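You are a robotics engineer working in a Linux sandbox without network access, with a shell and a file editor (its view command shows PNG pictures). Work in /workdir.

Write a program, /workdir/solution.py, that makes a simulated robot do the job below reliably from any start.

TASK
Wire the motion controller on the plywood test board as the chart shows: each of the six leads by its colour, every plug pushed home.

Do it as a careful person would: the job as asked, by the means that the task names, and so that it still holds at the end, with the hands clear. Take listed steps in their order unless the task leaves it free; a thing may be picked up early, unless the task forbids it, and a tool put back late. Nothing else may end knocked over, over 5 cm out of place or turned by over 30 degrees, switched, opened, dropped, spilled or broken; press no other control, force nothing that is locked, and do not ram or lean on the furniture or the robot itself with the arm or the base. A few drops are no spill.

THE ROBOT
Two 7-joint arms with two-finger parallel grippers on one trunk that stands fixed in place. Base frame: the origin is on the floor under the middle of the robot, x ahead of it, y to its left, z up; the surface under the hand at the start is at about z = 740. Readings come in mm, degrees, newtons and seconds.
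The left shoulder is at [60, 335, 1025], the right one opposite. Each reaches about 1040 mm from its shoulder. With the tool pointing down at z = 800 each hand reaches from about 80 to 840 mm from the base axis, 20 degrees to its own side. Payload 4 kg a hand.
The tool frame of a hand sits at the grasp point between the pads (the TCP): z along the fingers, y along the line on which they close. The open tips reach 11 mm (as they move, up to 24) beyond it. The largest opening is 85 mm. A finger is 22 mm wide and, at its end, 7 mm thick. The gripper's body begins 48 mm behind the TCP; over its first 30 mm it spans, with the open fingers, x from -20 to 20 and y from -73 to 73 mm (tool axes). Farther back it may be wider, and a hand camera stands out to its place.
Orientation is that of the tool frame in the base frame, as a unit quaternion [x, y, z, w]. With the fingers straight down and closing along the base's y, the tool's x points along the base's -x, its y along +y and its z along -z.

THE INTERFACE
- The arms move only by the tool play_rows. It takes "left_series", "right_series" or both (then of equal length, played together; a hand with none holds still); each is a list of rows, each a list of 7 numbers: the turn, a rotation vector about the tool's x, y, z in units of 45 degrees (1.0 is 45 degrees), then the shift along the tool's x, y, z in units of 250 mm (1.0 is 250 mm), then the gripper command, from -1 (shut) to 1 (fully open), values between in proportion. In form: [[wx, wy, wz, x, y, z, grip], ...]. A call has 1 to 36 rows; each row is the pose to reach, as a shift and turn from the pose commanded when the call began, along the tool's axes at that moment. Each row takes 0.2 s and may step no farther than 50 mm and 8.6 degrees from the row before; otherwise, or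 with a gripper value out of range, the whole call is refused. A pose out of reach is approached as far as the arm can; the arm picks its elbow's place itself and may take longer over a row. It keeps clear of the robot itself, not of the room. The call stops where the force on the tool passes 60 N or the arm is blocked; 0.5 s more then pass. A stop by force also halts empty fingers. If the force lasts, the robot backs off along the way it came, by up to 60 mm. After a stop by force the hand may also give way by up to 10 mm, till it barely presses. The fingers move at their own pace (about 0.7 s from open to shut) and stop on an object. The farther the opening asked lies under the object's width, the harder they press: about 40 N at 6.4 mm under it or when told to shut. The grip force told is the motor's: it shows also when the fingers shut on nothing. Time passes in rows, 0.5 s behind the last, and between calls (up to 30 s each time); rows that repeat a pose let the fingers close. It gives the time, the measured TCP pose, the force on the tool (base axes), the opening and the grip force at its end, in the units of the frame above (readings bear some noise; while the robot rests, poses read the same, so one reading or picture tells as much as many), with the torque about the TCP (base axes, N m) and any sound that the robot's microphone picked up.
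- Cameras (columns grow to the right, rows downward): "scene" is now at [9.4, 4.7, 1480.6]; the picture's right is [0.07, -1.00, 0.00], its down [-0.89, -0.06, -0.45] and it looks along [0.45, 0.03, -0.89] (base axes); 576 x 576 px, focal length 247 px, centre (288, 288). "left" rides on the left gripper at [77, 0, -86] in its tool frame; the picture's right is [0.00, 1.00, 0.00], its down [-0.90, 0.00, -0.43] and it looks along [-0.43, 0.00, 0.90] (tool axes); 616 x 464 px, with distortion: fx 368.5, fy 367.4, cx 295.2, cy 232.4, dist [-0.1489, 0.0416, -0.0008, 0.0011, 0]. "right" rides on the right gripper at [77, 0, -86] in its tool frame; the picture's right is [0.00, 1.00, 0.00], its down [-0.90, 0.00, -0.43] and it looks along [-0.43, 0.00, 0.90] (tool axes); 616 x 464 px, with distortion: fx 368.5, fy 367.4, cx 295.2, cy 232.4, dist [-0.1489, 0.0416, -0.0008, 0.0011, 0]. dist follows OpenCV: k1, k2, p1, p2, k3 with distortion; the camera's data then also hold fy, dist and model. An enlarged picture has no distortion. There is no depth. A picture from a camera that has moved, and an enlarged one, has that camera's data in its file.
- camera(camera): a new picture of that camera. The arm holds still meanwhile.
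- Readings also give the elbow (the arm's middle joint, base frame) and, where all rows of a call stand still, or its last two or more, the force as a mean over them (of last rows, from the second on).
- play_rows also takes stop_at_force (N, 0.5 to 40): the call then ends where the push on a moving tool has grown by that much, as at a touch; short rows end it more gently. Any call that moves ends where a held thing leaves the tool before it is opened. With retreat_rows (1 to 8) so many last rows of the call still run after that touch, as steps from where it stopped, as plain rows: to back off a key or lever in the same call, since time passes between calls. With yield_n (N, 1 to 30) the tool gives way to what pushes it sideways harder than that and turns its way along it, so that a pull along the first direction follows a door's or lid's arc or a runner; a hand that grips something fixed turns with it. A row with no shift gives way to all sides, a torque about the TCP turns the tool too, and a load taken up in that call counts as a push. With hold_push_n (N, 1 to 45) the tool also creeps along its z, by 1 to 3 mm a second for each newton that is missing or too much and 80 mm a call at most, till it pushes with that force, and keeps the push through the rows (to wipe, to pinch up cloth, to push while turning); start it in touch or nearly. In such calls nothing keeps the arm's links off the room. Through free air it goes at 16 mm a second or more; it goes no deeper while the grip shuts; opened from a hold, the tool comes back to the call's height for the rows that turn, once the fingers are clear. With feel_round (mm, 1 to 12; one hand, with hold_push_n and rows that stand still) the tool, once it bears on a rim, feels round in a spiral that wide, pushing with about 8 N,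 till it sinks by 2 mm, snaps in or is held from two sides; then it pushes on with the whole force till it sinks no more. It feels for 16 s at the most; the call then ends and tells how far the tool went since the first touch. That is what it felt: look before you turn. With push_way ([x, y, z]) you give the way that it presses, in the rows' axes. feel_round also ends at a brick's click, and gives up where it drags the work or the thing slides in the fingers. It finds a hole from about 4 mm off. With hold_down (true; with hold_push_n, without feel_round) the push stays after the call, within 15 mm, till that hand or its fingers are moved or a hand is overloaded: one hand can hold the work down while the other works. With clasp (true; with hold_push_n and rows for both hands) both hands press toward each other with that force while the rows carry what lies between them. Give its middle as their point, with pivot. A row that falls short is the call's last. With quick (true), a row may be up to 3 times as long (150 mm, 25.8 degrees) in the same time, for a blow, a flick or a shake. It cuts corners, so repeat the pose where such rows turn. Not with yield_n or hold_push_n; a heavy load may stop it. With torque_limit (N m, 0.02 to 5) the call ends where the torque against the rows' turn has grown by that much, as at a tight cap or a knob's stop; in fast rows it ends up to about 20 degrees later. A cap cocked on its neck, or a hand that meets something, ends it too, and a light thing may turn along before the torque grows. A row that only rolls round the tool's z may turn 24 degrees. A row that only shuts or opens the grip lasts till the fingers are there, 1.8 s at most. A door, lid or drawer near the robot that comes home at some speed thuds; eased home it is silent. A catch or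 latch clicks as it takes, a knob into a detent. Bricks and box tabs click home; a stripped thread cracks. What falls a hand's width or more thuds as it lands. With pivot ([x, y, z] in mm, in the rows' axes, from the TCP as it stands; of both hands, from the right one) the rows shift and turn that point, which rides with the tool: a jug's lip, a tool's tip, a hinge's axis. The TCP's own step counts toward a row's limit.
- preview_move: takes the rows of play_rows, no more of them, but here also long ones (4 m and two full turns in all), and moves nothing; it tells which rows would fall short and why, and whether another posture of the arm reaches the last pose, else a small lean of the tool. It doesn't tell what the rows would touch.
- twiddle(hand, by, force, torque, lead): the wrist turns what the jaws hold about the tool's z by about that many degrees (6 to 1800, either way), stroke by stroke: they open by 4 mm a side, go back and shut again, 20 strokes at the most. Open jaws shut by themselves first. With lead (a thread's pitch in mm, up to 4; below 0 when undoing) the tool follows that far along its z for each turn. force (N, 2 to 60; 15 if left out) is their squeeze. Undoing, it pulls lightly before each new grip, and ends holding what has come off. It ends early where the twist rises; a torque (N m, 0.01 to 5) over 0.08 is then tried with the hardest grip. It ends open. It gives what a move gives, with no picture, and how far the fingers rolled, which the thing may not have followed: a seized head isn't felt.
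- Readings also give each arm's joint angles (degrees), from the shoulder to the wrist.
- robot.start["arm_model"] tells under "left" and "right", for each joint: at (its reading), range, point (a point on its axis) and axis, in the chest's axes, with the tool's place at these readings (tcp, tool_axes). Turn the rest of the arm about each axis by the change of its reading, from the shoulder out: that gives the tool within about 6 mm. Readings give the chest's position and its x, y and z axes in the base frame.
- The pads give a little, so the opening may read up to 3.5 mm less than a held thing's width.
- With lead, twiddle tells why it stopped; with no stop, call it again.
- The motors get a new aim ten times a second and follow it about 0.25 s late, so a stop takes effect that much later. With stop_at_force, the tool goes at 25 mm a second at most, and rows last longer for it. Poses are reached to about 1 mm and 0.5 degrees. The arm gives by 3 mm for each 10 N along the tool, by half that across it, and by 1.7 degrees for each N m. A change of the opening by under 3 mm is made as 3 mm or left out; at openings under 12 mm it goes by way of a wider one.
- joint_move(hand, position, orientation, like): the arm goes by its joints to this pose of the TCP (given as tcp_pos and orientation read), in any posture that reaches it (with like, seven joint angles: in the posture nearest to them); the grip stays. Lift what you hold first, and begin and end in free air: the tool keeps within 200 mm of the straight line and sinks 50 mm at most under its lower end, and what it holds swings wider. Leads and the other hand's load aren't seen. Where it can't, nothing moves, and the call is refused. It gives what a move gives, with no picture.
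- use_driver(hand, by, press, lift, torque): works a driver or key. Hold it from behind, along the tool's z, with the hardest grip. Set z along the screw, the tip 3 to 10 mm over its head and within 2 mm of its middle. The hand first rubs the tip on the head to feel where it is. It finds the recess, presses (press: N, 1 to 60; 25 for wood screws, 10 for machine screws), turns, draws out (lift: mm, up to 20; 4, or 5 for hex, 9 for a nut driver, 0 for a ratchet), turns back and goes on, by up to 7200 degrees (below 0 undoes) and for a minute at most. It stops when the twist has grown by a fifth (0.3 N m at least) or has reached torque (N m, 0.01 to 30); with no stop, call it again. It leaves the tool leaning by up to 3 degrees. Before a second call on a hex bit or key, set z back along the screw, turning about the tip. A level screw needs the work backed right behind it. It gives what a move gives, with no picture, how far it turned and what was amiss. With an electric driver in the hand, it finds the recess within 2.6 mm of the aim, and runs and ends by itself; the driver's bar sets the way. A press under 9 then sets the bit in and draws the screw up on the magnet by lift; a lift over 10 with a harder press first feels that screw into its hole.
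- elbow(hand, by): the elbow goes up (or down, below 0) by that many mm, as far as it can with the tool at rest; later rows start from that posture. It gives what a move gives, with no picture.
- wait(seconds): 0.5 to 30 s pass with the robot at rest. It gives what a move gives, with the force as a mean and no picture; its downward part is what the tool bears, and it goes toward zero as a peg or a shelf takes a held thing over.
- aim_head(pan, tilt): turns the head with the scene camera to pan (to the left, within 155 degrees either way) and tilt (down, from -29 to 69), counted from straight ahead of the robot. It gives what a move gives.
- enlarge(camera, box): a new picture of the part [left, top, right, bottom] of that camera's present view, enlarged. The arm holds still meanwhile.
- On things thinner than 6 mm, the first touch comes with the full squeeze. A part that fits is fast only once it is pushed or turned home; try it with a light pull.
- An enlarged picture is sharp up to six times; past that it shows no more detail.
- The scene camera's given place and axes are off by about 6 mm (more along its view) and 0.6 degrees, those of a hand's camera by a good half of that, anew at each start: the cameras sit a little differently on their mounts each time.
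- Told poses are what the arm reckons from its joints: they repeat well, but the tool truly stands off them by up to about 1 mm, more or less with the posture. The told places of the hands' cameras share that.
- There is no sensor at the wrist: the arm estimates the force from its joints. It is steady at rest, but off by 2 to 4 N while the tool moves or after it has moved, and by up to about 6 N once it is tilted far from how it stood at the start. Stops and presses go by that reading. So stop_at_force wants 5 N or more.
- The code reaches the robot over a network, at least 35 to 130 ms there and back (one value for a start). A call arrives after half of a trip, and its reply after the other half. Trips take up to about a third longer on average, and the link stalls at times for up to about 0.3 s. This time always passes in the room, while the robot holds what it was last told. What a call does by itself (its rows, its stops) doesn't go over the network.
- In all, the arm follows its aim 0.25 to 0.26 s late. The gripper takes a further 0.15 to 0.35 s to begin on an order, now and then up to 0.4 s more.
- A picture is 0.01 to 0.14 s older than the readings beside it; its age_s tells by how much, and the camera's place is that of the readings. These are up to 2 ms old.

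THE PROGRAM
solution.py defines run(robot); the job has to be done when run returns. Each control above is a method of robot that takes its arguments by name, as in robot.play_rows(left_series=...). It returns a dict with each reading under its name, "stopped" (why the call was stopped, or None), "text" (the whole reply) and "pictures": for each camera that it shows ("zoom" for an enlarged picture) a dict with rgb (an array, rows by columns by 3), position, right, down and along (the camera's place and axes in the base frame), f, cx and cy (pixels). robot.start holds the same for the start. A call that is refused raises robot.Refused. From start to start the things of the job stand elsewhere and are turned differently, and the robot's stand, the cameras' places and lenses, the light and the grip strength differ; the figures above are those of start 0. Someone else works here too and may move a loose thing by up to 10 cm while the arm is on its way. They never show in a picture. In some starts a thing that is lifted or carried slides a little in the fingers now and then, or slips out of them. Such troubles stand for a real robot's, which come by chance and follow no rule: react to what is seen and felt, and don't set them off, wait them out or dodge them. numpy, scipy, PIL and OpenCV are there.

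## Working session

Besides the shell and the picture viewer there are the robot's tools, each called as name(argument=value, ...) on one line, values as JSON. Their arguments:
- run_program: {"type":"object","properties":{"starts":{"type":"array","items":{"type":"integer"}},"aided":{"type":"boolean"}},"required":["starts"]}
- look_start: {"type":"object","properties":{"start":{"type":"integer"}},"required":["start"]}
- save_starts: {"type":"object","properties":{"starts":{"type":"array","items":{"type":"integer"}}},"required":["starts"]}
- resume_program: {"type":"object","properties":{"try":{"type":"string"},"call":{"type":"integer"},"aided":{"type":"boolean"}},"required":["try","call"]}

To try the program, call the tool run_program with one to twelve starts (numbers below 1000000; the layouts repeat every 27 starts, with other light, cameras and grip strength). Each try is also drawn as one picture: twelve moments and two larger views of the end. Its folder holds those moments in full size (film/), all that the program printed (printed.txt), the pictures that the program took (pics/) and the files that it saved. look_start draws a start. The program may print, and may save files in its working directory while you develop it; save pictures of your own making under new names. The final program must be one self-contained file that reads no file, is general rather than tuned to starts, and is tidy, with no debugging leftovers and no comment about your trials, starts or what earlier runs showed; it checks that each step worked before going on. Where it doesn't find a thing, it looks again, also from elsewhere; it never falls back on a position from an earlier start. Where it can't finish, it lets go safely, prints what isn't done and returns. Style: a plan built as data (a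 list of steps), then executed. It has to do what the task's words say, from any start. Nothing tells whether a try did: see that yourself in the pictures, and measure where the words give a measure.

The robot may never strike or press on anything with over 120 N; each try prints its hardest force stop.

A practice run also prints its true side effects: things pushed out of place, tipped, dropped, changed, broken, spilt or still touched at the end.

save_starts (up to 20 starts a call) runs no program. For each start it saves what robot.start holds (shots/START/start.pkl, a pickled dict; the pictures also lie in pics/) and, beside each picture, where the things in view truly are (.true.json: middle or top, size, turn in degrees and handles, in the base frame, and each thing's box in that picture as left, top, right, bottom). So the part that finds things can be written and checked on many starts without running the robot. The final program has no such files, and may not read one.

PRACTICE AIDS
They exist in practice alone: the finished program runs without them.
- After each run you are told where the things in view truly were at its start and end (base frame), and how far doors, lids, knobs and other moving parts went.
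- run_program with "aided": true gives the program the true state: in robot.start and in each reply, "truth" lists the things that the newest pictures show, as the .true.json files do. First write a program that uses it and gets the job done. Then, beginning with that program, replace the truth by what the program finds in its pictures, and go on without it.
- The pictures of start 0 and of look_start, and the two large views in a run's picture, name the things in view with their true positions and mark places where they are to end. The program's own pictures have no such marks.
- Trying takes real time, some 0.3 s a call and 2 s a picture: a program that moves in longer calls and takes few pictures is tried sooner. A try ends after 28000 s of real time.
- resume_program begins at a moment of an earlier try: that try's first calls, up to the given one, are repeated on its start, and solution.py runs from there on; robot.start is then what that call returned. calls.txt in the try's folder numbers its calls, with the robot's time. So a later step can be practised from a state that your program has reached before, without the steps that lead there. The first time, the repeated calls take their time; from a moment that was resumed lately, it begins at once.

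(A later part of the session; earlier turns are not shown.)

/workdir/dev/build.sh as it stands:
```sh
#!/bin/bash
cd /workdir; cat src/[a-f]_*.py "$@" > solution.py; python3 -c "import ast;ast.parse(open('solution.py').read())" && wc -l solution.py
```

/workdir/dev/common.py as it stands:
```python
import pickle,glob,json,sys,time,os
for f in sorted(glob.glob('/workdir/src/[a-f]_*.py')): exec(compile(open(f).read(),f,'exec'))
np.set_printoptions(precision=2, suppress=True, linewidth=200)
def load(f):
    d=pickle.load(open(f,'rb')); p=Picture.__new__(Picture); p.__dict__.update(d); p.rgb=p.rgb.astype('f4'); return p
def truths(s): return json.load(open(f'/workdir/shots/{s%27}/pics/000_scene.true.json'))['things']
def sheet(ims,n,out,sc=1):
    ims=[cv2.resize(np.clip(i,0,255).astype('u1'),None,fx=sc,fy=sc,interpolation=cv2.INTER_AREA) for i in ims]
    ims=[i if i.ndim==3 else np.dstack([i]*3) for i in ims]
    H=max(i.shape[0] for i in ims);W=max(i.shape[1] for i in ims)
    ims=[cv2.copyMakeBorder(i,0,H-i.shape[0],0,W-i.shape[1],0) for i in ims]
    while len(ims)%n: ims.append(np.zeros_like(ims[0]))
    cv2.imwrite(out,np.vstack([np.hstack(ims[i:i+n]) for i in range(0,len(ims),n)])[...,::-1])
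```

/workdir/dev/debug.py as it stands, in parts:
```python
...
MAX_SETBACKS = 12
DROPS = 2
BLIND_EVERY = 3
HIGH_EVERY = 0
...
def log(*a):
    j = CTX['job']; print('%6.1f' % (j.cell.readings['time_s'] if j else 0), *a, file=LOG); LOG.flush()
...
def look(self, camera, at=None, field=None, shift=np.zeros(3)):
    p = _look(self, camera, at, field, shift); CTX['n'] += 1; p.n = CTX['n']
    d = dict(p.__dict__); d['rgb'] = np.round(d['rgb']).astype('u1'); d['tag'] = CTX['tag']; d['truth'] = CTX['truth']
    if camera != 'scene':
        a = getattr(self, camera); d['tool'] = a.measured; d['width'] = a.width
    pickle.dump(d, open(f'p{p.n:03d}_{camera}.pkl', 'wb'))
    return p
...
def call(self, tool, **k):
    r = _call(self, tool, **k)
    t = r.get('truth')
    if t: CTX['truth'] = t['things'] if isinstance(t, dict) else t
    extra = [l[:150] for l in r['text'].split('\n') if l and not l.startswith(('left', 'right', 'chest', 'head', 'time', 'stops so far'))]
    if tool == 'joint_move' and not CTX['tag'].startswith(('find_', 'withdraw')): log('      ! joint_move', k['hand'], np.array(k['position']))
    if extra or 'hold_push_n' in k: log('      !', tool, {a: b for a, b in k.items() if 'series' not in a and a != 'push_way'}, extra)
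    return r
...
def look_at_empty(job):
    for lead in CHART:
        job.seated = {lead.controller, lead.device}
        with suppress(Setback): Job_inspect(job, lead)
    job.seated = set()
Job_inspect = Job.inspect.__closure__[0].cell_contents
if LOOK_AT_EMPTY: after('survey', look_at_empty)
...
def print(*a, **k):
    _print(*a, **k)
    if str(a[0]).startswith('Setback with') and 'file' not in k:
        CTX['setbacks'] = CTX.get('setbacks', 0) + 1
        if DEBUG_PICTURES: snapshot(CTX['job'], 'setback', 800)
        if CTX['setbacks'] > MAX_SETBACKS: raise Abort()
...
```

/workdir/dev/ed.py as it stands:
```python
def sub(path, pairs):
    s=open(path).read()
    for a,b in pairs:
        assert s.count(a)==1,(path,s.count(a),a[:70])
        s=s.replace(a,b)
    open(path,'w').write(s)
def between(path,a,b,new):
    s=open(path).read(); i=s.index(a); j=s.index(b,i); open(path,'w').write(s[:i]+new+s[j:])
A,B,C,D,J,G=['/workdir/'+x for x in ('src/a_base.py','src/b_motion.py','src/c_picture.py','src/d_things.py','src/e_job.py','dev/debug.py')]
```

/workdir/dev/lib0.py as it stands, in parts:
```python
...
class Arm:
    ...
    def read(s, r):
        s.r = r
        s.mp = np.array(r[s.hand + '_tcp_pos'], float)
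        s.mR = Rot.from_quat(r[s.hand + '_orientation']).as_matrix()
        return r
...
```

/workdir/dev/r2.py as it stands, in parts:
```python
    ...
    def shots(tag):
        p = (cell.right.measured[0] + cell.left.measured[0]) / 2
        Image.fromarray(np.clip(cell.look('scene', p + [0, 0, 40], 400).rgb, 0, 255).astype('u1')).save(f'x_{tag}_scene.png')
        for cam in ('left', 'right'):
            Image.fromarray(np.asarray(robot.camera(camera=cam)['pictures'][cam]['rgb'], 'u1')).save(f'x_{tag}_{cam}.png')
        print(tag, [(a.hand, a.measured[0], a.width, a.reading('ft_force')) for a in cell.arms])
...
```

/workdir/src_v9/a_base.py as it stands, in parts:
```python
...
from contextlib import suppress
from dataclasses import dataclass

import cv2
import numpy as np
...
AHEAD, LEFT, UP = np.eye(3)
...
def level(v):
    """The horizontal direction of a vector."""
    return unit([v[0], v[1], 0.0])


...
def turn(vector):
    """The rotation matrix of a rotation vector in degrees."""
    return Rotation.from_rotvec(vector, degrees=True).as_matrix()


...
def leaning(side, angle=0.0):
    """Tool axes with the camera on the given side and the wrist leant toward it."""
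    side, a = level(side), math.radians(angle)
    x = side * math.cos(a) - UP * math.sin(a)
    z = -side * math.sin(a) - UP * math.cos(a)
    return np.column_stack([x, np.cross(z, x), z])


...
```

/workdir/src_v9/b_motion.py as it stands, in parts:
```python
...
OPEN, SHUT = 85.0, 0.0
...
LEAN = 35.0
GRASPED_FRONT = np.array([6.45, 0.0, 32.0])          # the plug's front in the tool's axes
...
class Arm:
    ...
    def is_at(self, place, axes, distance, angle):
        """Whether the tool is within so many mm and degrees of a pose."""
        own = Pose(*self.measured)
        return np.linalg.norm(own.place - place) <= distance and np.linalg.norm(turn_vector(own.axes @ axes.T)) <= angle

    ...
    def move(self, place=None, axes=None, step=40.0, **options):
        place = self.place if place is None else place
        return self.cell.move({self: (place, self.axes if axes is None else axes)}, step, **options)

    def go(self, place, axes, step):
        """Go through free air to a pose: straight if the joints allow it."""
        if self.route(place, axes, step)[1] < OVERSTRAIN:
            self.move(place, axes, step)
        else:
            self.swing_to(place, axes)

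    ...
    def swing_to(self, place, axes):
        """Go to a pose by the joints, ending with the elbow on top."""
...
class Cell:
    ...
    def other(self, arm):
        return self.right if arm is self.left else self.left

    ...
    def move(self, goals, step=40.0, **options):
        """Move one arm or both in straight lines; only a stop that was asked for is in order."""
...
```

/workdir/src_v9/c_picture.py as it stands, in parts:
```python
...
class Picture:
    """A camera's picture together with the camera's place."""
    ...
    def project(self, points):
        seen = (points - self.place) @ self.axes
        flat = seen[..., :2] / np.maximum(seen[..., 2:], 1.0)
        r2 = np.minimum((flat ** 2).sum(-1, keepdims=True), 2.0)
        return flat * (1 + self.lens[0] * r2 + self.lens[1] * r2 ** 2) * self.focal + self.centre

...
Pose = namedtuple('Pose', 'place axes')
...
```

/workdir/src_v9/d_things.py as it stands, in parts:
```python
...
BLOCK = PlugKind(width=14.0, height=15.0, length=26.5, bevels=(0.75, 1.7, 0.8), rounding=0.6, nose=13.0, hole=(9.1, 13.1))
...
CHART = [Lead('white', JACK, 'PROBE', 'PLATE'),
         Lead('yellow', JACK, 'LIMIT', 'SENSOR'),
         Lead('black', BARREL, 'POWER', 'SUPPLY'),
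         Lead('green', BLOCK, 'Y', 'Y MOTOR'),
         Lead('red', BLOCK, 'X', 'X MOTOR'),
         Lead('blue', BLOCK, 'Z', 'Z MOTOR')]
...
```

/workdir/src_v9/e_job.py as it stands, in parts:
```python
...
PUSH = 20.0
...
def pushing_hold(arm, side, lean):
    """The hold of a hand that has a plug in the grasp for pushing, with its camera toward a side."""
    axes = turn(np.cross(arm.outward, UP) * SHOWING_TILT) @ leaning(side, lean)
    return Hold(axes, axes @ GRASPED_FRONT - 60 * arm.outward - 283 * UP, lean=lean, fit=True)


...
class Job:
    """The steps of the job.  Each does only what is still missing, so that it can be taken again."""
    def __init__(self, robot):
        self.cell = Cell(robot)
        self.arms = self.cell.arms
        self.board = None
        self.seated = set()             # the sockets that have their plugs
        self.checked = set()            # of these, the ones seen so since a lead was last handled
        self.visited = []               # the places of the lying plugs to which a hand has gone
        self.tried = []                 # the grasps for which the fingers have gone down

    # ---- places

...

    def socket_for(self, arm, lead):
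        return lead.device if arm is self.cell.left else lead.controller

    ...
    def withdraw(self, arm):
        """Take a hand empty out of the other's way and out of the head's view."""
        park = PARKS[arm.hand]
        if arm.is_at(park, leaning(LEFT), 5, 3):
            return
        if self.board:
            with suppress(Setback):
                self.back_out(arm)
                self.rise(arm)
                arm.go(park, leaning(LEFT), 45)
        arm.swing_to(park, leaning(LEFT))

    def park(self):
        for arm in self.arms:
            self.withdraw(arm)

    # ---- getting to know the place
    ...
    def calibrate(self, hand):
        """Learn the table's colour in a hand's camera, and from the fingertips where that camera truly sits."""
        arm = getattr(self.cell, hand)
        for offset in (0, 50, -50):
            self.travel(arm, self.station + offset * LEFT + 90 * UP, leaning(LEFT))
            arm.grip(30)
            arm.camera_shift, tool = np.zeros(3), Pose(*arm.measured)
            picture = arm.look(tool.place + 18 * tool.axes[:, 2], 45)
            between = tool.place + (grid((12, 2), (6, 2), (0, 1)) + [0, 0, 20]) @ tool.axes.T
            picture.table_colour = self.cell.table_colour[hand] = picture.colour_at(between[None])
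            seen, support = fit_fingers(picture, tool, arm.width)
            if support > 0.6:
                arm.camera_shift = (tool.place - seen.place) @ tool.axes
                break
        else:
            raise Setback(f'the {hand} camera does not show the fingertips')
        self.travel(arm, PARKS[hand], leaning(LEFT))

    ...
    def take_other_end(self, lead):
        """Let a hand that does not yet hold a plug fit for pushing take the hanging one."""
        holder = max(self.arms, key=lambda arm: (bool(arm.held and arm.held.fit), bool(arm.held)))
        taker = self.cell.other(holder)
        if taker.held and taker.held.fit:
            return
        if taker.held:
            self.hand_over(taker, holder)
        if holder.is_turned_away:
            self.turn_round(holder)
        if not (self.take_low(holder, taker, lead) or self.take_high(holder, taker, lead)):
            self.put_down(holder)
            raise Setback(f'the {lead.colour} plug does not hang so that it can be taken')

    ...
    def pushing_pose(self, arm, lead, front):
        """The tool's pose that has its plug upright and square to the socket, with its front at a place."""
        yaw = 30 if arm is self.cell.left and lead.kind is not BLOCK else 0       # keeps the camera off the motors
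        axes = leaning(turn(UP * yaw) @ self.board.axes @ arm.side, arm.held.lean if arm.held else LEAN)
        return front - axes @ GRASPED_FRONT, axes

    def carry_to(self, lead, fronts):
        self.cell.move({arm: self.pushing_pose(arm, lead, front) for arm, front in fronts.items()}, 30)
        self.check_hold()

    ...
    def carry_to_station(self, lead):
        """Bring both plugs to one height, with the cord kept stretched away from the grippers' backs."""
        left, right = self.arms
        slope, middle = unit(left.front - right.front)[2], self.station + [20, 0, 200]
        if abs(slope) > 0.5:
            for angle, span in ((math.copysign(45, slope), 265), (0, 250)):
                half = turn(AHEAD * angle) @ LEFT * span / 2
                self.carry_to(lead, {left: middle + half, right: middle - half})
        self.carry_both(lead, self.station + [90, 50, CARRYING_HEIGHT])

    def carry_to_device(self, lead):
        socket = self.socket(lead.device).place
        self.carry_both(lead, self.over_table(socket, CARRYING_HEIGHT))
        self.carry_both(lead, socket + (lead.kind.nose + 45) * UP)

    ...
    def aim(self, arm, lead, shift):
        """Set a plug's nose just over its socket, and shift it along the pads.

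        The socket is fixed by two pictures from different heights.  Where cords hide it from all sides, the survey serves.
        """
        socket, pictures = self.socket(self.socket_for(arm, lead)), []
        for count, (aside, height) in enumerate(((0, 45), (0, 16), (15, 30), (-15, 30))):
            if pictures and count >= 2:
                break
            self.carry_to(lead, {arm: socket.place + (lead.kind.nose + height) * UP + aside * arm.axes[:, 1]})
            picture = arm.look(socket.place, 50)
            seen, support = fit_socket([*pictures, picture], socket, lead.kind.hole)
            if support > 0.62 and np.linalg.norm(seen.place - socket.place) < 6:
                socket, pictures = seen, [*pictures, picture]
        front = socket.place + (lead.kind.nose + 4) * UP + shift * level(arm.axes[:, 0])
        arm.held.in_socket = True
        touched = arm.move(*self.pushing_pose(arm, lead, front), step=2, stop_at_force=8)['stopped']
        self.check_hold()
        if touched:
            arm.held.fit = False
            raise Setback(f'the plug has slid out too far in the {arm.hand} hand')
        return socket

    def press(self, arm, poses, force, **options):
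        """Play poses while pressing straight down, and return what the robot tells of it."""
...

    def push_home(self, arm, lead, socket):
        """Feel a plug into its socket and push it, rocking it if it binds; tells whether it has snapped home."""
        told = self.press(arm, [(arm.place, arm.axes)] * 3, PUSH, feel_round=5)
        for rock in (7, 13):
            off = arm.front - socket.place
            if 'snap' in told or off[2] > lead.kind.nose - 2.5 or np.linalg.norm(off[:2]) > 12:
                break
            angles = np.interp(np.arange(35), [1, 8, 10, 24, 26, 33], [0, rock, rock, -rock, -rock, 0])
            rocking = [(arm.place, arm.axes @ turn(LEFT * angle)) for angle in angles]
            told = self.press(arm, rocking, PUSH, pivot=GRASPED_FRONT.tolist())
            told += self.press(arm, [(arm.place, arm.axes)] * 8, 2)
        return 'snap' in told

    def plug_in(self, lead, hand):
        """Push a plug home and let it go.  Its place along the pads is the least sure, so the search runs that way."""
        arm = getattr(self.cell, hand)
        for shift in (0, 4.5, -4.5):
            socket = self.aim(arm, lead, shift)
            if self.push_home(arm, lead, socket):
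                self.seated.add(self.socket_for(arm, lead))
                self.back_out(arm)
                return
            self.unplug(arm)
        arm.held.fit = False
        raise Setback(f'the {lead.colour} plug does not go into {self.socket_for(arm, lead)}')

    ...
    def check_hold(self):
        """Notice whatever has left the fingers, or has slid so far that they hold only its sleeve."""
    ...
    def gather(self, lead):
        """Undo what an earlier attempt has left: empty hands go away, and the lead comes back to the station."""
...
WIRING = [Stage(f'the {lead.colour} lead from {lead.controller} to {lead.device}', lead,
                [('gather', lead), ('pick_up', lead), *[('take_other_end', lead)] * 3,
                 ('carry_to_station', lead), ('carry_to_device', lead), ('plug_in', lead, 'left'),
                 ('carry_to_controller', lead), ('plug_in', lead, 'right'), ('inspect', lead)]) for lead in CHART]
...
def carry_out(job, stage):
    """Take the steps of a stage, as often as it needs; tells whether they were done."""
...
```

resume_program(try="035_start141", call=401, aided=true)

```text
start 141: the program ran to its end; ended at 812 s after 21 calls; force stops 0; side effects: cw probe plug out is still touched; picture: runs/040_start141/film.png
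truly, at the start (base frame, mm): red lead middle [607.0, -365.0, 743.0]; red plug middle [592.0, -261.0, 747.0], turned -89.0 degrees; red plug middle [632.0, -263.0, 747.0], turned -83.0 degrees; green lead middle [733.0, 419.0, 743.0]; green plug middle [679.0, 330.0, 747.0], turned -105.0 degrees; green plug middle [716.0, 316.0, 747.0], turned -103.0 degrees; blue lead middle [528.0, -297.0, 743.0]; blue plug middle [454.0, -223.0, 747.0], turned -52.0 degrees; blue plug middle [487.0, -200.0, 747.0], turned -46.0 degrees; yellow lead middle [411.0, 310.0, 743.0]; yellow plug middle [446.0, 210.0, 746.0], turned -55.0 degrees; yellow plug middle [481.0, 230.0, 746.0], turned -46.0 degrees; white lead middle [733.0, -354.0, 743.0]; white plug middle [707.0, -253.0, 746.0], turned -86.0 degrees; white plug middle [747.0, -251.0, 746.0], turned -70.0 degrees; black lead middle [641.0, 362.0, 743.0]
truly, at the end (base frame, mm): red lead middle [607.0, -365.0, 743.0]; red plug middle [632.0, -263.0, 747.0], turned -83.0 degrees; green lead middle [733.0, 419.0, 743.0]; green plug middle [679.0, 330.0, 747.0], turned -105.0 degrees; green plug middle [716.0, 316.0, 747.0], turned -103.0 degrees; yellow lead middle [411.0, 310.0, 743.0]; yellow plug middle [446.0, 210.0, 746.0], turned -55.0 degrees; yellow plug middle [481.0, 230.0, 746.0], turned -46.0 degrees; white lead middle [656.0, -52.0, 843.0]; white plug middle [664.0, -123.0, 785.0], turned -59.0 degrees; white plug middle [557.0, -38.0, 810.0], turned 90.0 degrees; black lead middle [641.0, 362.0, 743.0]; black plug middle [600.0, 267.0, 746.0], turned -94.0 degrees; black plug middle [639.0, 259.0, 746.0], turned -76.0 degrees; wiring chart middle [865.0, 43.0, 873.0], turned -91.0 degrees; skull half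 middle [390.0, 720.0, 763.0], turned 0.0 degrees
yaw 0 [array([42., 34., 63.])] [ 29.2  41.1 -20.7 109.7  88.6  36.   59.6]
yaw 45 [array([32., 38., 59.])] [  1.1  41.7 -31.9 114.6 125.9   8.   80.7]
yaw 90 [array([24., 36., 56.])] [ -0.3  47.8 -19.2  92.1 146.5 -38.8 103.9]
yaw 0 [array([44., 28., 64.])] [ 74.2  46.6  47.2 111.3 124.5  -9.8   8. ]
yaw -45 [array([51., 18., 70.])] [ 83.7  74.9  80.5  82.2 135.7 -61.8 -57.9]
yaw -80 [array([51.,  6., 77.])] [ 67.7  80.7  82.9  50.2 136.4 -95.  -96.3]
yaw 0 [array([44., 28., 65.])] [ 75.6  47.7  50.  111.2 118.7 -12.   12.7]
```

```bash
cd /workdir; grep -h " 691.7 s" runs/035_start135/calls.txt; cat > dev/exp4.py <<'E'


def run(robot):
    from PIL import Image
    job = Job(robot); cell = job.cell; arm = cell.left; lead = CHART[2]
    for a in cell.arms: a.opening = SHUT; a.held = pushing_hold(a, a.side, LEAN)
    job.board = Pose(np.array([560., 25, 782]), np.eye(3))
    socket = job.socket(lead.device).place; shots = []
    def tr(tag):
        job.carry_to(lead, {arm: socket + 45 * UP}); cell.call('wait', seconds=2)
        p = arm.look(socket, 70); im = np.clip(p.rgb * 1.5, 0, 255).astype('u1').copy()
        cv2.circle(im, tuple(int(v) for v in p.project(socket)), 8, (255, 0, 0), 2); cv2.putText(im, tag, (10, 40), 0, 1.2, (0, 255, 0), 3)
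        shots.append(im[::2, ::2])
    tr('first')
    for name, way in (('-x', -AHEAD), ('+x', AHEAD), ('-y', -LEFT), ('+y', LEFT)):
        low = socket + (lead.kind.nose + 1.5) * UP
        job.carry_to(lead, {arm: low - 14 * way + 30 * UP})
        r1 = arm.move(*job.pushing_pose(arm, lead, low - 14 * way), step=3, stop_at_force=6)['stopped']
        r2 = arm.move(arm.place + 38 * way, step=3, stop_at_force=6)['stopped']
        print(name, r1, r2, np.round(arm.front - socket))
        cell.call('wait', seconds=3)
        arm.move(arm.place + 30 * UP, step=10); tr(name)
    Image.fromarray(np.hstack(shots)).save('row.png')
E
dev/build.sh dev/exp4.py
```

```text
387 691.7 s play_rows
1588 solution.py
```

resume_program(try="035_start135", call=387)

```text
start 135: the program crashed; ended at 723 s after 2 calls; force stops 0; side effects: cw power plug in is still touched; cw power plug out is still touched; picture: runs/041_start135/film.png
truly, at the start (base frame, mm): red lead middle [602.0, -369.0, 743.0]; red plug middle [575.0, -267.0, 747.0], turned -83.0 degrees; red plug middle [615.0, -264.0, 747.0], turned -76.0 degrees; green lead middle [656.0, 414.0, 743.0]; green plug middle [654.0, 309.0, 747.0], turned -74.0 degrees; green plug middle [694.0, 317.0, 747.0], turned -72.0 degrees; blue lead middle [420.0, -217.0, 743.0]; blue plug middle [440.0, -114.0, 747.0], turned -109.0 degrees; blue plug middle [477.0, -129.0, 747.0], turned -102.0 degrees; yellow lead middle [407.0, 255.0, 743.0]; yellow plug middle [439.0, 154.0, 746.0], turned -57.0 degrees; yellow plug middle [474.0, 173.0, 746.0], turned -48.0 degrees; white lead middle [687.0, -325.0, 743.0]; white plug middle [692.0, -220.0, 746.0], turned -103.0 degrees; white plug middle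 [731.0, -230.0, 746.0], turned -87.0 degrees; black lead middle [586.0, 416.0, 743.0]
truly, at the end (base frame, mm): red lead middle [602.0, -369.0, 743.0]; red plug middle [575.0, -267.0, 747.0], turned -83.0 degrees; red plug middle [615.0, -264.0, 747.0], turned -76.0 degrees; green lead middle [656.0, 414.0, 743.0]; green plug middle [654.0, 309.0, 747.0], turned -74.0 degrees; green plug middle [694.0, 317.0, 747.0], turned -72.0 degrees; blue lead middle [421.0, -217.0, 743.0]; blue plug middle [452.0, -120.0, 747.0], turned -104.0 degrees; blue plug middle [477.0, -129.0, 747.0], turned -100.0 degrees; yellow lead middle [589.0, -80.0, 785.0]; yellow plug middle [752.0, -86.0, 749.0], turned -1.0 degrees; yellow plug middle [542.0, 2.0, 791.0], turned 113.0 degrees; white lead middle [648.0, -56.0, 821.0]; white plug middle [560.0, -38.0, 793.0], turned 90.0 degrees; white plug middle [664.0, -123.0, 785.0], turned 29.0 degrees; black lead middle [600.0, -46.0, 959.0]
Traceback (most recent call last):
  File "solution.py", line 1579, in run
    tr('first')
    ~~^^^^^^^^^
  File "solution.py", line 1576, in tr
    p = arm.look(socket, 70); im = np.clip(p.rgb * 1.5, 0, 255).astype('u1').copy()
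  File "solution.py", line 287, in look
    return self.cell.look(self.hand, at, field, self.measured[1] @ self.camera_shift)
           ~~~~~~~~~~~~~~^^^^^^^^^^^^^^^^^^^^^^^^^^^^^^^^^^^^^^^^^^^^^^^^^^^^^^^^^^^^
  File "solution.py", line 345, in look
    view = self.view(camera, shift)
  File "solution.py", line 358, in view
    data = dict(start['pictures'][camera])
                ~~~~~~~~~~~~~~~~~^^^^^^^^
KeyError: 'left'
```

View /workdir/runs/041_start135/row.png

```text
The path /workdir/runs/041_start135/row.png does not exist. Please provide a valid path.
```

```bash
cd /workdir; sed -i "s/^    job = Job(robot); cell = job.cell; arm = cell.left/    robot.start.update(robot.camera(camera='left'))\n&/" dev/exp4.py; dev/build.sh dev/exp4.py
```

```text
1589 solution.py
```

resume_program(try="035_start135", call=387)

```text
start 135: the program ran to its end; ended at 802 s after 36 calls; force stops 0; side effects: cw power plug in is still touched; cw power plug out is still touched; picture: runs/042_start135/film.png
truly, at the start (base frame, mm): red lead middle [602.0, -369.0, 743.0]; red plug middle [575.0, -267.0, 747.0], turned -83.0 degrees; red plug middle [615.0, -264.0, 747.0], turned -76.0 degrees; green lead middle [656.0, 414.0, 743.0]; green plug middle [654.0, 309.0, 747.0], turned -74.0 degrees; green plug middle [694.0, 317.0, 747.0], turned -72.0 degrees; blue lead middle [420.0, -217.0, 743.0]; blue plug middle [440.0, -114.0, 747.0], turned -109.0 degrees; blue plug middle [477.0, -129.0, 747.0], turned -102.0 degrees; yellow lead middle [407.0, 255.0, 743.0]; yellow plug middle [439.0, 154.0, 746.0], turned -57.0 degrees; yellow plug middle [474.0, 173.0, 746.0], turned -48.0 degrees; white lead middle [687.0, -325.0, 743.0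]; white plug middle [692.0, -220.0, 746.0], turned -103.0 degrees; white plug middle [731.0, -230.0, 746.0], turned -87.0 degrees; black lead middle [586.0, 416.0, 743.0]
truly, at the end (base frame, mm): red lead middle [602.0, -369.0, 743.0]; red plug middle [575.0, -267.0, 747.0], turned -83.0 degrees; red plug middle [615.0, -264.0, 747.0], turned -76.0 degrees; green lead middle [656.0, 414.0, 743.0]; green plug middle [654.0, 309.0, 747.0], turned -74.0 degrees; green plug middle [694.0, 317.0, 747.0], turned -72.0 degrees; blue lead middle [421.0, -217.0, 743.0]; blue plug middle [452.0, -120.0, 747.0], turned -104.0 degrees; blue plug middle [477.0, -129.0, 747.0], turned -100.0 degrees; yellow lead middle [589.0, -80.0, 785.0]; yellow plug middle [752.0, -86.0, 749.0], turned -1.0 degrees; yellow plug middle [542.0, 2.0, 791.0], turned 113.0 degrees; white lead middle [648.0, -56.0, 821.0]; white plug middle [560.0, -38.0, 793.0], turned 90.0 degrees; white plug middle [664.0, -123.0, 785.0], turned 29.0 degrees; black lead middle [600.0, -46.0, 958.0]
-x None None [-24.  -0.  11.]
+x None None [24.  0. 11.]
-y None None [ -1. -24.  12.]
+y None None [ 0. 24. 11.]
```

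```bash
cd /workdir; cp runs/042_start135/row.png /tmp/a.png
```

```text
(no output)
```

View /tmp/a.png

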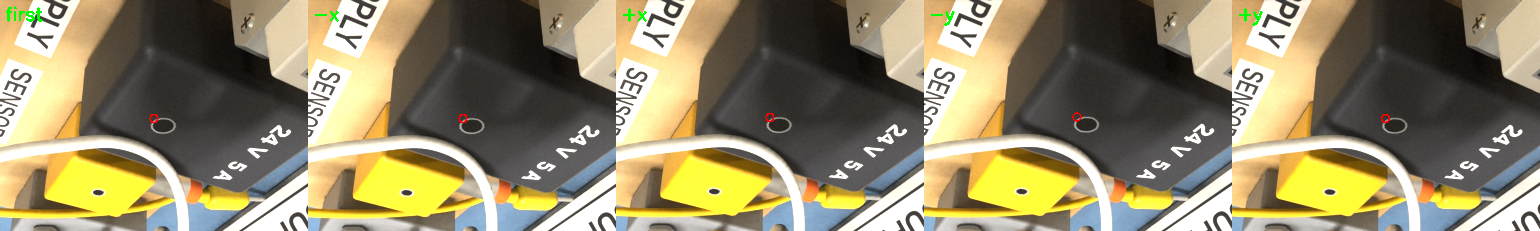

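```bash
cd /workdir; cat > /tmp/e.py <<'E'
exec(open('/workdir/dev/ed.py').read())
sub(J,[
# a refused change of posture at the park is no setback
("""                arm.go(park, leaning(LEFT), 45)
        arm.swing_to(park, leaning(LEFT))
""","""                arm.go(park, leaning(LEFT), 45)
        try:
            arm.swing_to(park, leaning(LEFT))
        except Setback:
            if not arm.is_at(park, leaning(LEFT), 20, 10):
                raise
"""),
("""    def socket_for(self, arm, lead):""","""    def is_half_wired(self, lead):
        \"\"\"Whether the device has its plug, and the other is ready to be pushed.\"\"\"
        held = self.cell.right.held
        return lead.device in self.seated and bool(held and held.fit)

    def socket_for(self, arm, lead):"""),
("""        holder = max(self.arms, key=lambda arm: (bool(arm.held and arm.held.fit), bool(arm.held)))
        taker = self.cell.other(holder)
        if taker.held and taker.held.fit:
            return
""","""        holder = max(self.arms, key=lambda arm: (bool(arm.held and arm.held.fit), bool(arm.held)))
        taker = self.cell.other(holder)
        if taker.held and taker.held.fit:
            return
"""),
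("""        for arm in self.arms:
            if self.socket_for(arm, lead) in self.seated:
""","""        if self.is_half_wired(lead):
            return
        for arm in self.arms:
            if self.socket_for(arm, lead) in self.seated:
"""),
])
E
python3 /tmp/e.py; sed -n '/^# The steps of a stage/,$p' src/e_job.py
```

```text
# The steps of a stage are taken in their order; after a setback, the stage is taken again from its first step.
Stage = namedtuple('Stage', 'name lead steps')
ATTEMPTS = 4

SETTING_UP = Stage('finding the board', None, [('find_board',), ('calibrate', 'left'), ('calibrate', 'right'), ('survey',)])
WIRING = [Stage(f'the {lead.colour} lead from {lead.controller} to {lead.device}', lead,
                [('gather', lead), ('pick_up', lead), *[('take_other_end', lead)] * 3,
                 ('carry_to_station', lead), ('carry_to_device', lead), ('plug_in', lead, 'left'),
                 ('carry_to_controller', lead), ('plug_in', lead, 'right'), ('inspect', lead)]) for lead in CHART]
CHECKING = Stage('checking the leads', None, [('inspect', lead) for lead in reversed(CHART)])
CLEARING = Stage('clearing the hands', None, [('park',)])

# A lead that resists is put down and begun afresh at once; what is still missing after that has two more rounds.
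PLAN = [SETTING_UP, *[stage for stage in WIRING for _ in range(2)], CHECKING, *WIRING, CHECKING, *WIRING, CLEARING]


def carry_out(job, stage):
    """Take the steps of a stage, as often as it needs; tells whether they were done."""
    for _ in range(ATTEMPTS):
        if stage.lead and job.is_wired(stage.lead):
            return True
        try:
            for step, *arguments in stage.steps:
                getattr(job, step)(*arguments)
            return True
        except Setback as setback:
            print(f'Setback with {stage.name}: {setback}.')
    return False


def run(robot):
    job = Job(robot)
    for stage in PLAN:
        if not carry_out(job, stage):
            if stage is SETTING_UP:
                break
            if stage.lead:
                carry_out(job, stage._replace(steps=[('give_up', stage.lead)]))
    for stage in WIRING:
        if not job.is_wired(stage.lead):
            print(f'Not done: {stage.name}.')
```

```bash
cd /workdir; cat > /tmp/e.py <<'E'
exec(open('/workdir/dev/ed.py').read())
sub(J,[
("""        if taker.held and taker.held.fit:
            return
""","""        if taker.held and taker.held.fit or self.is_half_wired(lead):
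            return
"""),
("""        left, right = self.arms
        slope, middle""","""        if self.is_half_wired(lead):
            return
        left, right = self.arms
        slope, middle"""),
("""    def carry_to_device(self, lead):
""","""    def carry_to_device(self, lead):
        if self.is_half_wired(lead):
            return
"""),
("""        arm = getattr(self.cell, hand)
        for shift in (0, 4.5, -4.5):
""","""        arm = getattr(self.cell, hand)
        if self.socket_for(arm, lead) in self.seated:
            return
        for shift in (0, 4.5, -4.5):
"""),
("""        with suppress(Setback):
            self.gather(lead)
        holders = sorted""","""        if self.is_half_wired(lead):
            self.cell.right.held.fit = False
        with suppress(Setback):
            self.gather(lead)
        holders = sorted"""),
])
E
python3 /tmp/e.py
cat > dev/mkstate.py <<'E'
"""python3 dev/mkstate.py RUN_startS -> python source of restore(robot) that rebuilds the Job's calibration"""
exec(open('/workdir/dev/common.py').read())
import re
d='runs/'+sys.argv[1]; log=open(d+'/log.txt').read()
m=re.search(r'fit_board.*?<\[(.*?)\]',log); Bp=[float(x) for x in m[1].split()]
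st={}
for cam in ('left','right','scene'):
    p=load(sorted(glob.glob(f'{d}/p*_{cam}.pkl'))[4])
    st[cam]=(p.table_colour.tolist(), ((p.place-p.tool[0])@p.tool[1]).tolist() if cam!='scene' else None)
print(f'''

def restore(robot):
    ST = {st!r}
    pictures = {{}}
    for cam in ('scene', 'left', 'right'):
        r = robot.camera(camera=cam); pictures.update(r['pictures']); robot.start.update(r)
    robot.start['pictures'] = pictures
    job = Job(robot); cell = job.cell; job.board = Pose(np.array({Bp!r}), np.eye(3))
    cell.table_colour = {{k: np.array(v[0], 'f4') for k, v in ST.items()}}; cell.overview = Picture(pictures['scene'], table_colour=cell.table_colour['scene'])
    for a in cell.arms:
        place, axes = a.measured; a.camera_shift = np.array(ST[a.hand][1]) - (np.array(pictures[a.hand]['position']) - place) @ axes
        if 1.2 < a.width < 20: a.opening = SHUT; a.held = pushing_hold(a, a.side, LEAN)
    return job
''')
E
python3 dev/mkstate.py 035_start135 > /tmp/state.py; cat > dev/exp5.py <<'E'


def run(robot):
    from PIL import Image
    job = restore(robot); cell = job.cell; job.seated.add('PLATE')
    carry_out(job, WIRING[0]); carry_out(job, WIRING[1])
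    carry_out(job, WIRING[2]._replace(steps=WIRING[2].steps[:7]))
    arm = cell.left; lead = CHART[2]
    socket = job.socket(lead.device).place; shots = []
    def tr(tag):
        job.carry_to(lead, {arm: socket + 45 * UP}); cell.call('wait', seconds=2)
        p = arm.look(socket, 70); im = np.clip(p.rgb * 1.5, 0, 255).astype('u1').copy()
        cv2.circle(im, tuple(int(v) for v in p.project(socket)), 8, (255, 0, 0), 2); cv2.putText(im, tag, (10, 40), 0, 1.2, (0, 255, 0), 3)
        shots.append(im[::2, ::2])
    tr('first')
    for name, way in (('-y', -LEFT), ('+x', AHEAD), ('-x', -AHEAD), ('+y', LEFT)):
        low = socket + (lead.kind.nose + 1.5) * UP
        job.carry_to(lead, {arm: low - 14 * way + 30 * UP})
        r1 = arm.move(*job.pushing_pose(arm, lead, low - 14 * way), step=3, stop_at_force=6)['stopped']
        r2 = arm.move(arm.place + 38 * way, step=3, stop_at_force=6)['stopped']
        print(name, r1, r2, np.round(arm.front - socket))
        cell.call('wait', seconds=3)
        arm.move(arm.place + 30 * UP, step=10); tr(name)
    Image.fromarray(np.hstack(shots)).save('row.png')
E
dev/build.sh /tmp/state.py dev/exp5.py
```

```text
1623 solution.py
```

resume_program(try="035_start135", call=215)

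```text
start 135: the program ran to its end; ended at 1053 s after 344 calls; force stops 0; side effects: cw power plug in is still touched; cw power plug out is still touched; picture: runs/043_start135/film.png
truly, at the start (base frame, mm): red lead middle [602.0, -369.0, 743.0]; red plug middle [575.0, -267.0, 747.0], turned -83.0 degrees; red plug middle [615.0, -264.0, 747.0], turned -76.0 degrees; green lead middle [656.0, 414.0, 743.0]; green plug middle [654.0, 309.0, 747.0], turned -74.0 degrees; green plug middle [694.0, 317.0, 747.0], turned -72.0 degrees; blue lead middle [420.0, -217.0, 743.0]; blue plug middle [440.0, -114.0, 747.0], turned -109.0 degrees; blue plug middle [477.0, -129.0, 747.0], turned -102.0 degrees; yellow lead middle [407.0, 255.0, 743.0]; yellow plug middle [439.0, 154.0, 746.0], turned -57.0 degrees; yellow plug middle [474.0, 173.0, 746.0], turned -48.0 degrees; white lead middle [687.0, -325.0, 743.0]; white plug middle [692.0, -220.0, 746.0], turned -103.0 degrees; white plug middle [731.0, -230.0, 746.0], turned -87.0 degrees; black lead middle [586.0, 416.0, 743.0]
truly, at the end (base frame, mm): red lead middle [602.0, -369.0, 743.0]; red plug middle [575.0, -267.0, 747.0], turned -83.0 degrees; red plug middle [615.0, -264.0, 747.0], turned -76.0 degrees; green lead middle [656.0, 414.0, 743.0]; green plug middle [654.0, 309.0, 747.0], turned -74.0 degrees; green plug middle [694.0, 317.0, 747.0], turned -72.0 degrees; blue lead middle [421.0, -217.0, 743.0]; blue plug middle [452.0, -120.0, 747.0], turned -104.0 degrees; blue plug middle [477.0, -129.0, 747.0], turned -100.0 degrees; yellow lead middle [593.0, -54.0, 818.0]; yellow plug middle [668.0, -67.0, 791.0], turned -150.0 degrees; yellow plug middle [560.0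, 4.0, 793.0], turned -90.0 degrees; white lead middle [647.0, -49.0, 817.0]; white plug middle [560.0, -38.0, 793.0], turned 89.0 degrees; white plug middle [664.0, -123.0, 785.0], turned 29.0 degrees; black lead middle [595.0, -47.0, 956.0]
Setback with the yellow lead from LIMIT to SENSOR: stopped in row 9 (right hand): the held thing left the tool; the commanded pose is now the measured one.
-y None None [ -1. -24.  11.]
+x None None [23.  0. 11.]
-x None None [-24.  -0.  12.]
+y None None [-1. 24. 11.]
```

```bash
cd /workdir; cp runs/043_start135/row.png /tmp/a.png
```

```text
(no output)
```

View /tmp/a.png

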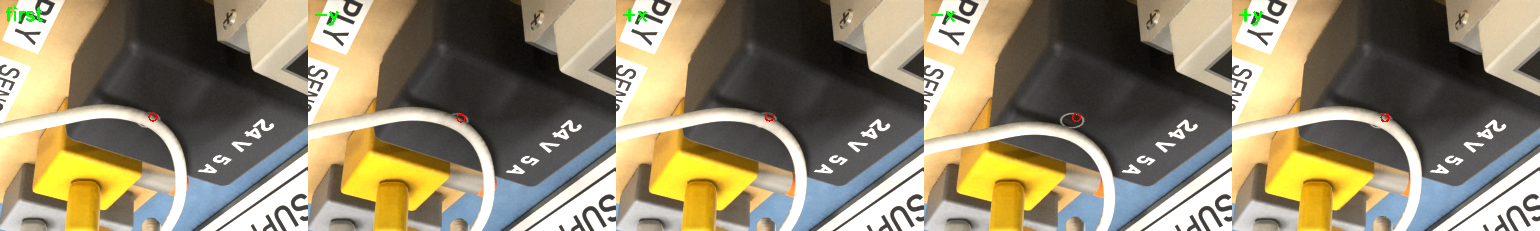

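```bash
cd /workdir; tail -40 runs/043_start135/calls.txt | head -9; cat > dev/exp6.py <<'E'


def run(robot):
    from PIL import Image
    job = restore(robot); cell = job.cell
    arm = cell.left; lead = CHART[2]
    socket = Pose(np.array([664., -7, 788]), np.eye(3)); shots = []
    def tr(tag):
        p = arm.look(socket.place + 5 * UP, 50); im = np.clip(p.rgb * 1.5, 0, 255).astype('u1').copy()
        cv2.putText(im, tag, (10, 40), 0, 1.2, (0, 255, 0), 3); shots.append(im[::2, ::2])
    for name, way in (('-y', -LEFT), ('+y', LEFT)):
        low = socket.place + (lead.kind.nose + 1.5) * UP
        job.carry_to(lead, {arm: low - 14 * way + 30 * UP}); tr('above')
        arm.move(*job.pushing_pose(arm, lead, low - 14 * way), step=3, stop_at_force=6)
        arm.move(*job.pushing_pose(arm, lead, low), step=3, stop_at_force=6); tr(name)
        t = job.press(arm, [(arm.place, arm.axes)] * 3, PUSH, feel_round=5)
        print(name, 'push', 'snap' in t, np.round(arm.front - socket.place, 1)); tr('pushed')
        if 'snap' not in t:
            angles = np.interp(np.arange(35), [1, 8, 10, 24, 26, 33], [0, 25, 25, -25, -25, 0])
            t = job.press(arm, [(arm.place, turn(UP * a) @ arm.axes) for a in angles][:0] + [(arm.place, turn(UP * a) @ arm.axes) for a in angles], PUSH, pivot=GRASPED_FRONT.tolist())
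            t += job.press(arm, [(arm.place, arm.axes)] * 8, 2)
            print(name, 'twist', 'snap' in t, np.round(arm.front - socket.place, 1))
        tr('after')
        arm.move(arm.place + 40 * UP, step=5)
    Image.fromarray(np.vstack([np.hstack(shots[:4]), np.hstack(shots[4:])])).save('row.png')
E
dev/build.sh /tmp/state.py dev/exp6.py
```

```text
520 958.9 s play_rows
521 961.3 s play_rows
522 963.9 s play_rows
523 966.9 s play_rows
524 969.5 s play_rows
525 971.2 s play_rows
526 973.8 s wait
527 973.9 s enlarge
528 975.7 s play_rows
1624 solution.py
```

resume_program(try="043_start135", call=527)

```text
start 135: the program ran to its end; ended at 1060 s after 23 calls; force stops 0; side effects: cw power plug in is still touched; cw power plug out is still touched; picture: runs/044_start135/film.png
truly, at the start (base frame, mm): red lead middle [602.0, -369.0, 743.0]; red plug middle [575.0, -267.0, 747.0], turned -83.0 degrees; red plug middle [615.0, -264.0, 747.0], turned -76.0 degrees; green lead middle [656.0, 414.0, 743.0]; green plug middle [654.0, 309.0, 747.0], turned -74.0 degrees; green plug middle [694.0, 317.0, 747.0], turned -72.0 degrees; blue lead middle [420.0, -217.0, 743.0]; blue plug middle [440.0, -114.0, 747.0], turned -109.0 degrees; blue plug middle [477.0, -129.0, 747.0], turned -102.0 degrees; yellow lead middle [407.0, 255.0, 743.0]; yellow plug middle [439.0, 154.0, 746.0], turned -57.0 degrees; yellow plug middle [474.0, 173.0, 746.0], turned -48.0 degrees; white lead middle [687.0, -325.0, 743.0]; white plug middle [692.0, -220.0, 746.0], turned -103.0 degrees; white plug middle [731.0, -230.0, 746.0], turned -87.0 degrees; black lead middle [586.0, 416.0, 743.0]
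truly, at the end (base frame, mm): red lead middle [602.0, -369.0, 743.0]; red plug middle [575.0, -267.0, 747.0], turned -83.0 degrees; red plug middle [615.0, -264.0, 747.0], turned -76.0 degrees; green lead middle [656.0, 414.0, 743.0]; green plug middle [654.0, 309.0, 747.0], turned -74.0 degrees; green plug middle [694.0, 317.0, 747.0], turned -72.0 degrees; blue lead middle [421.0, -217.0, 743.0]; blue plug middle [452.0, -120.0, 747.0], turned -104.0 degrees; blue plug middle [477.0, -129.0, 747.0], turned -100.0 degrees; yellow lead middle [374.0, 4.0, 747.0]; yellow plug middle [435.0, 23.0, 747.0], turned 44.0 degrees; white lead middle [646.0, -54.0, 821.0]; white plug middle [560.0, -38.0, 793.0], turned 89.0 degrees; white plug middle [664.0, -123.0, 785.0], turned 29.0 degrees; black lead middle [593.0, -56.0, 960.0]; black plug middle [659.0, -28.0, 849.0], turned 120.0 degrees
-y push True [-1.1  0.5  6.6]
+y push False [ -0.7 -20.3  15.7]
+y twist False [ -4.7 -19.8  15.8]
```

```bash
cd /workdir; cp runs/044_start135/row.png /tmp/a.png
```

```text
(no output)
```

View /tmp/a.png

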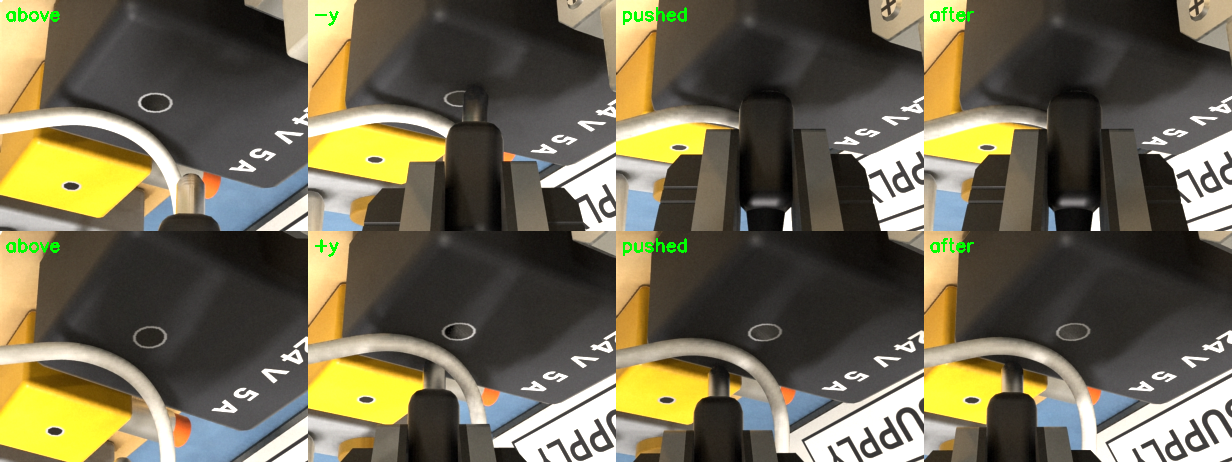

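```bash
cd /workdir; cat > /tmp/e.py <<'E'
exec(open('/workdir/dev/ed.py').read())
sub(J,[
("""        self.tried = []                 # the grasps for which the fingers have gone down
""","""        self.tried = []                 # the grasps for which the fingers have gone down
        self.sides = cycle((LEFT, -AHEAD, -LEFT, AHEAD))        # from which to slide a plug to a hidden socket
"""),
("""        The socket is fixed by two pictures from different heights.  Where cords hide it from all sides, the survey serves.
""","""        The socket is fixed by two pictures from different heights.  Where a cord hides it from all sides,
        the survey serves, and the nose comes in from a side to push that cord away.
"""),
("""        front = socket.place + (lead.kind.nose + 4) * UP + shift * level(arm.axes[:, 0])
        arm.held.in_socket = True
        touched = arm.move(*self.pushing_pose(arm, lead, front), step=2, stop_at_force=8)['stopped']
        self.check_hold()
        if touched:
""","""        front = socket.place + (lead.kind.nose + 4) * UP + shift * level(arm.axes[:, 0])
        side = np.zeros(3) if pictures else 14 * next(self.sides)
        arm.held.in_socket = True
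        touched = arm.move(*self.pushing_pose(arm, lead, front + side), step=2, stop_at_force=8)['stopped']
        if not (pictures or touched):
            for place in (front + side, front):
                arm.move(*self.pushing_pose(arm, lead, place - 2.5 * UP), step=2, stop_at_force=8)
        self.check_hold()
        if touched:
"""),
])
between(J,"    def push_home(","    def plug_in(",'''    def push_home(self, arm, lead, socket):
        """Feel a plug into its socket and push it; tells whether it has snapped home.

        One that binds is rocked, and a round one also twisted, which squeezes a cord out from under it.
        """
        told = self.press(arm, [(arm.place, arm.axes)] * 3, PUSH, feel_round=5)
        wiggles = [(arm.axes[:, 1], 7, -7), (arm.axes[:, 1], 13, -13)] + [(UP, 35, -5)] * (lead.kind is not BLOCK)
        for hinge, forth, back in wiggles:
            off = arm.front - socket.place
            if 'snap' in told or off[2] > lead.kind.nose - 2.5 or np.linalg.norm(off[:2]) > 12:
                break
            angles = np.interp(np.arange(35), [1, 8, 10, 24, 26, 33], [0, forth, forth, back, back, 0])
            told = self.press(arm, [(arm.place, turn(hinge * angle) @ arm.axes) for angle in angles], PUSH,
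                              pivot=GRASPED_FRONT.tolist())
            told += self.press(arm, [(arm.place, arm.axes)] * 8, 2)
        return 'snap' in told

''')
sub(A,[("from dataclasses import dataclass\n","from dataclasses import dataclass\nfrom itertools import cycle\n")])
E
python3 /tmp/e.py; sed -i 's/^DROPS = 2/DROPS = 0/; s/^BLIND_EVERY = 3/BLIND_EVERY = 0/' dev/debug.py; cat > dev/exp5.py <<'E'


def run(robot):
    job = restore(robot); CTX['job'] = job; job.seated.add('PLATE')
    carry_out(job, WIRING[0]); carry_out(job, WIRING[1])
    carry_out(job, WIRING[2]); print(job.seated)
E
dev/build.sh dev/debug.py /tmp/state.py dev/exp5.py
```

```text
1776 solution.py
```

resume_program(try="035_start135", call=215)

```text
start 135: the program ran to its end; ended at 765 s after 213 calls; force stops 0; side effects: none; picture: runs/045_start135/film.png
truly, at the start (base frame, mm): red lead middle [602.0, -369.0, 743.0]; red plug middle [575.0, -267.0, 747.0], turned -83.0 degrees; red plug middle [615.0, -264.0, 747.0], turned -76.0 degrees; green lead middle [656.0, 414.0, 743.0]; green plug middle [654.0, 309.0, 747.0], turned -74.0 degrees; green plug middle [694.0, 317.0, 747.0], turned -72.0 degrees; blue lead middle [420.0, -217.0, 743.0]; blue plug middle [440.0, -114.0, 747.0], turned -109.0 degrees; blue plug middle [477.0, -129.0, 747.0], turned -102.0 degrees; yellow lead middle [407.0, 255.0, 743.0]; yellow plug middle [439.0, 154.0, 746.0], turned -57.0 degrees; yellow plug middle [474.0, 173.0, 746.0], turned -48.0 degrees; white lead middle [687.0, -325.0, 743.0]; white plug middle [692.0, -220.0, 746.0], turned -103.0 degrees; white plug middle [731.0, -230.0, 746.0], turned -87.0 degrees; black lead middle [586.0, 416.0, 743.0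]
truly, at the end (base frame, mm): red lead middle [602.0, -369.0, 743.0]; red plug middle [575.0, -267.0, 747.0], turned -83.0 degrees; red plug middle [615.0, -264.0, 747.0], turned -76.0 degrees; green lead middle [656.0, 414.0, 743.0]; green plug middle [654.0, 309.0, 747.0], turned -74.0 degrees; green plug middle [694.0, 317.0, 747.0], turned -72.0 degrees; blue lead middle [421.0, -217.0, 743.0]; blue plug middle [452.0, -120.0, 747.0], turned -104.0 degrees; blue plug middle [477.0, -129.0, 747.0], turned -100.0 degrees; yellow lead middle [640.0, 21.0, 825.0]; yellow plug middle [668.0, -67.0, 791.0], turned 120.0 degrees; yellow plug middle [560.0, 4.0, 793.0], turned -90.0 degrees; white lead middle [647.0, -53.0, 818.0]; white plug middle [560.0, -38.0, 793.0], turned 89.0 degrees; white plug middle [664.0, -123.0, 785.0], turned 29.0 degrees; black lead middle [623.0, -34.0, 886.0]
{'POWER', 'LIMIT', 'SENSOR', 'PROBE', 'PLATE', 'SUPPLY'}
```

```bash
cd /workdir; d=runs/045_start135; n=$(grep -n "aim left black" $d/log.txt | head -1 | cut -d: -f1); tail -n +$n $d/log.txt | grep "aim\|play_rows\|SETB\|fit_socket" | cut -c1-150 | head -60
```

```text
 710.8 > aim left black
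 712.6     fit_socket [pic60] [659.7 -13.5 789. ] d [-5.1 -7.4  0. ] q 0.29
 714.5     fit_socket [pic61] [667.2 -15.4 789. ] d [ 2.4 -9.3  0. ] q 0.25
 716.4     fit_socket [pic62] [656.7  -5.7 789. ] d [-8.1  0.4  0. ] q 0.38
 718.4     fit_socket [pic63] [659.9 -13.8 789. ] d [-4.9 -7.7  0. ] q 0.29
 734.3       ! play_rows {'hold_push_n': 20.0, 'feel_round': 5} ['the left tool went since the first touch: [-3.3, 0.9, -9.3]', 'heard: snap', 'stoppe
 745.5 > aim right black
 747.6     fit_socket [pic65] [559.2 -79.5 783. ] d [-1.6 -0.4 -0. ] q 1.00
 749.5     fit_socket [pic65 pic66] [561.6 -79.4 780.9] d [ 2.4  0.  -2.1] q 1.00
 760.1       ! play_rows {'hold_push_n': 20.0, 'feel_round': 5} ['the right tool went since the first touch: [-5.6, -1.0, -9.7]', 'heard: snap', 'stop
 764.8     fit_socket [pic68] [556.3 -76.2 783. ] d [-4.5  2.9  0. ] q 0.46
 764.8     fit_socket [pic69] [663.9  -4.5 789. ] d [-0.9  1.6 -0. ] q 0.58
```

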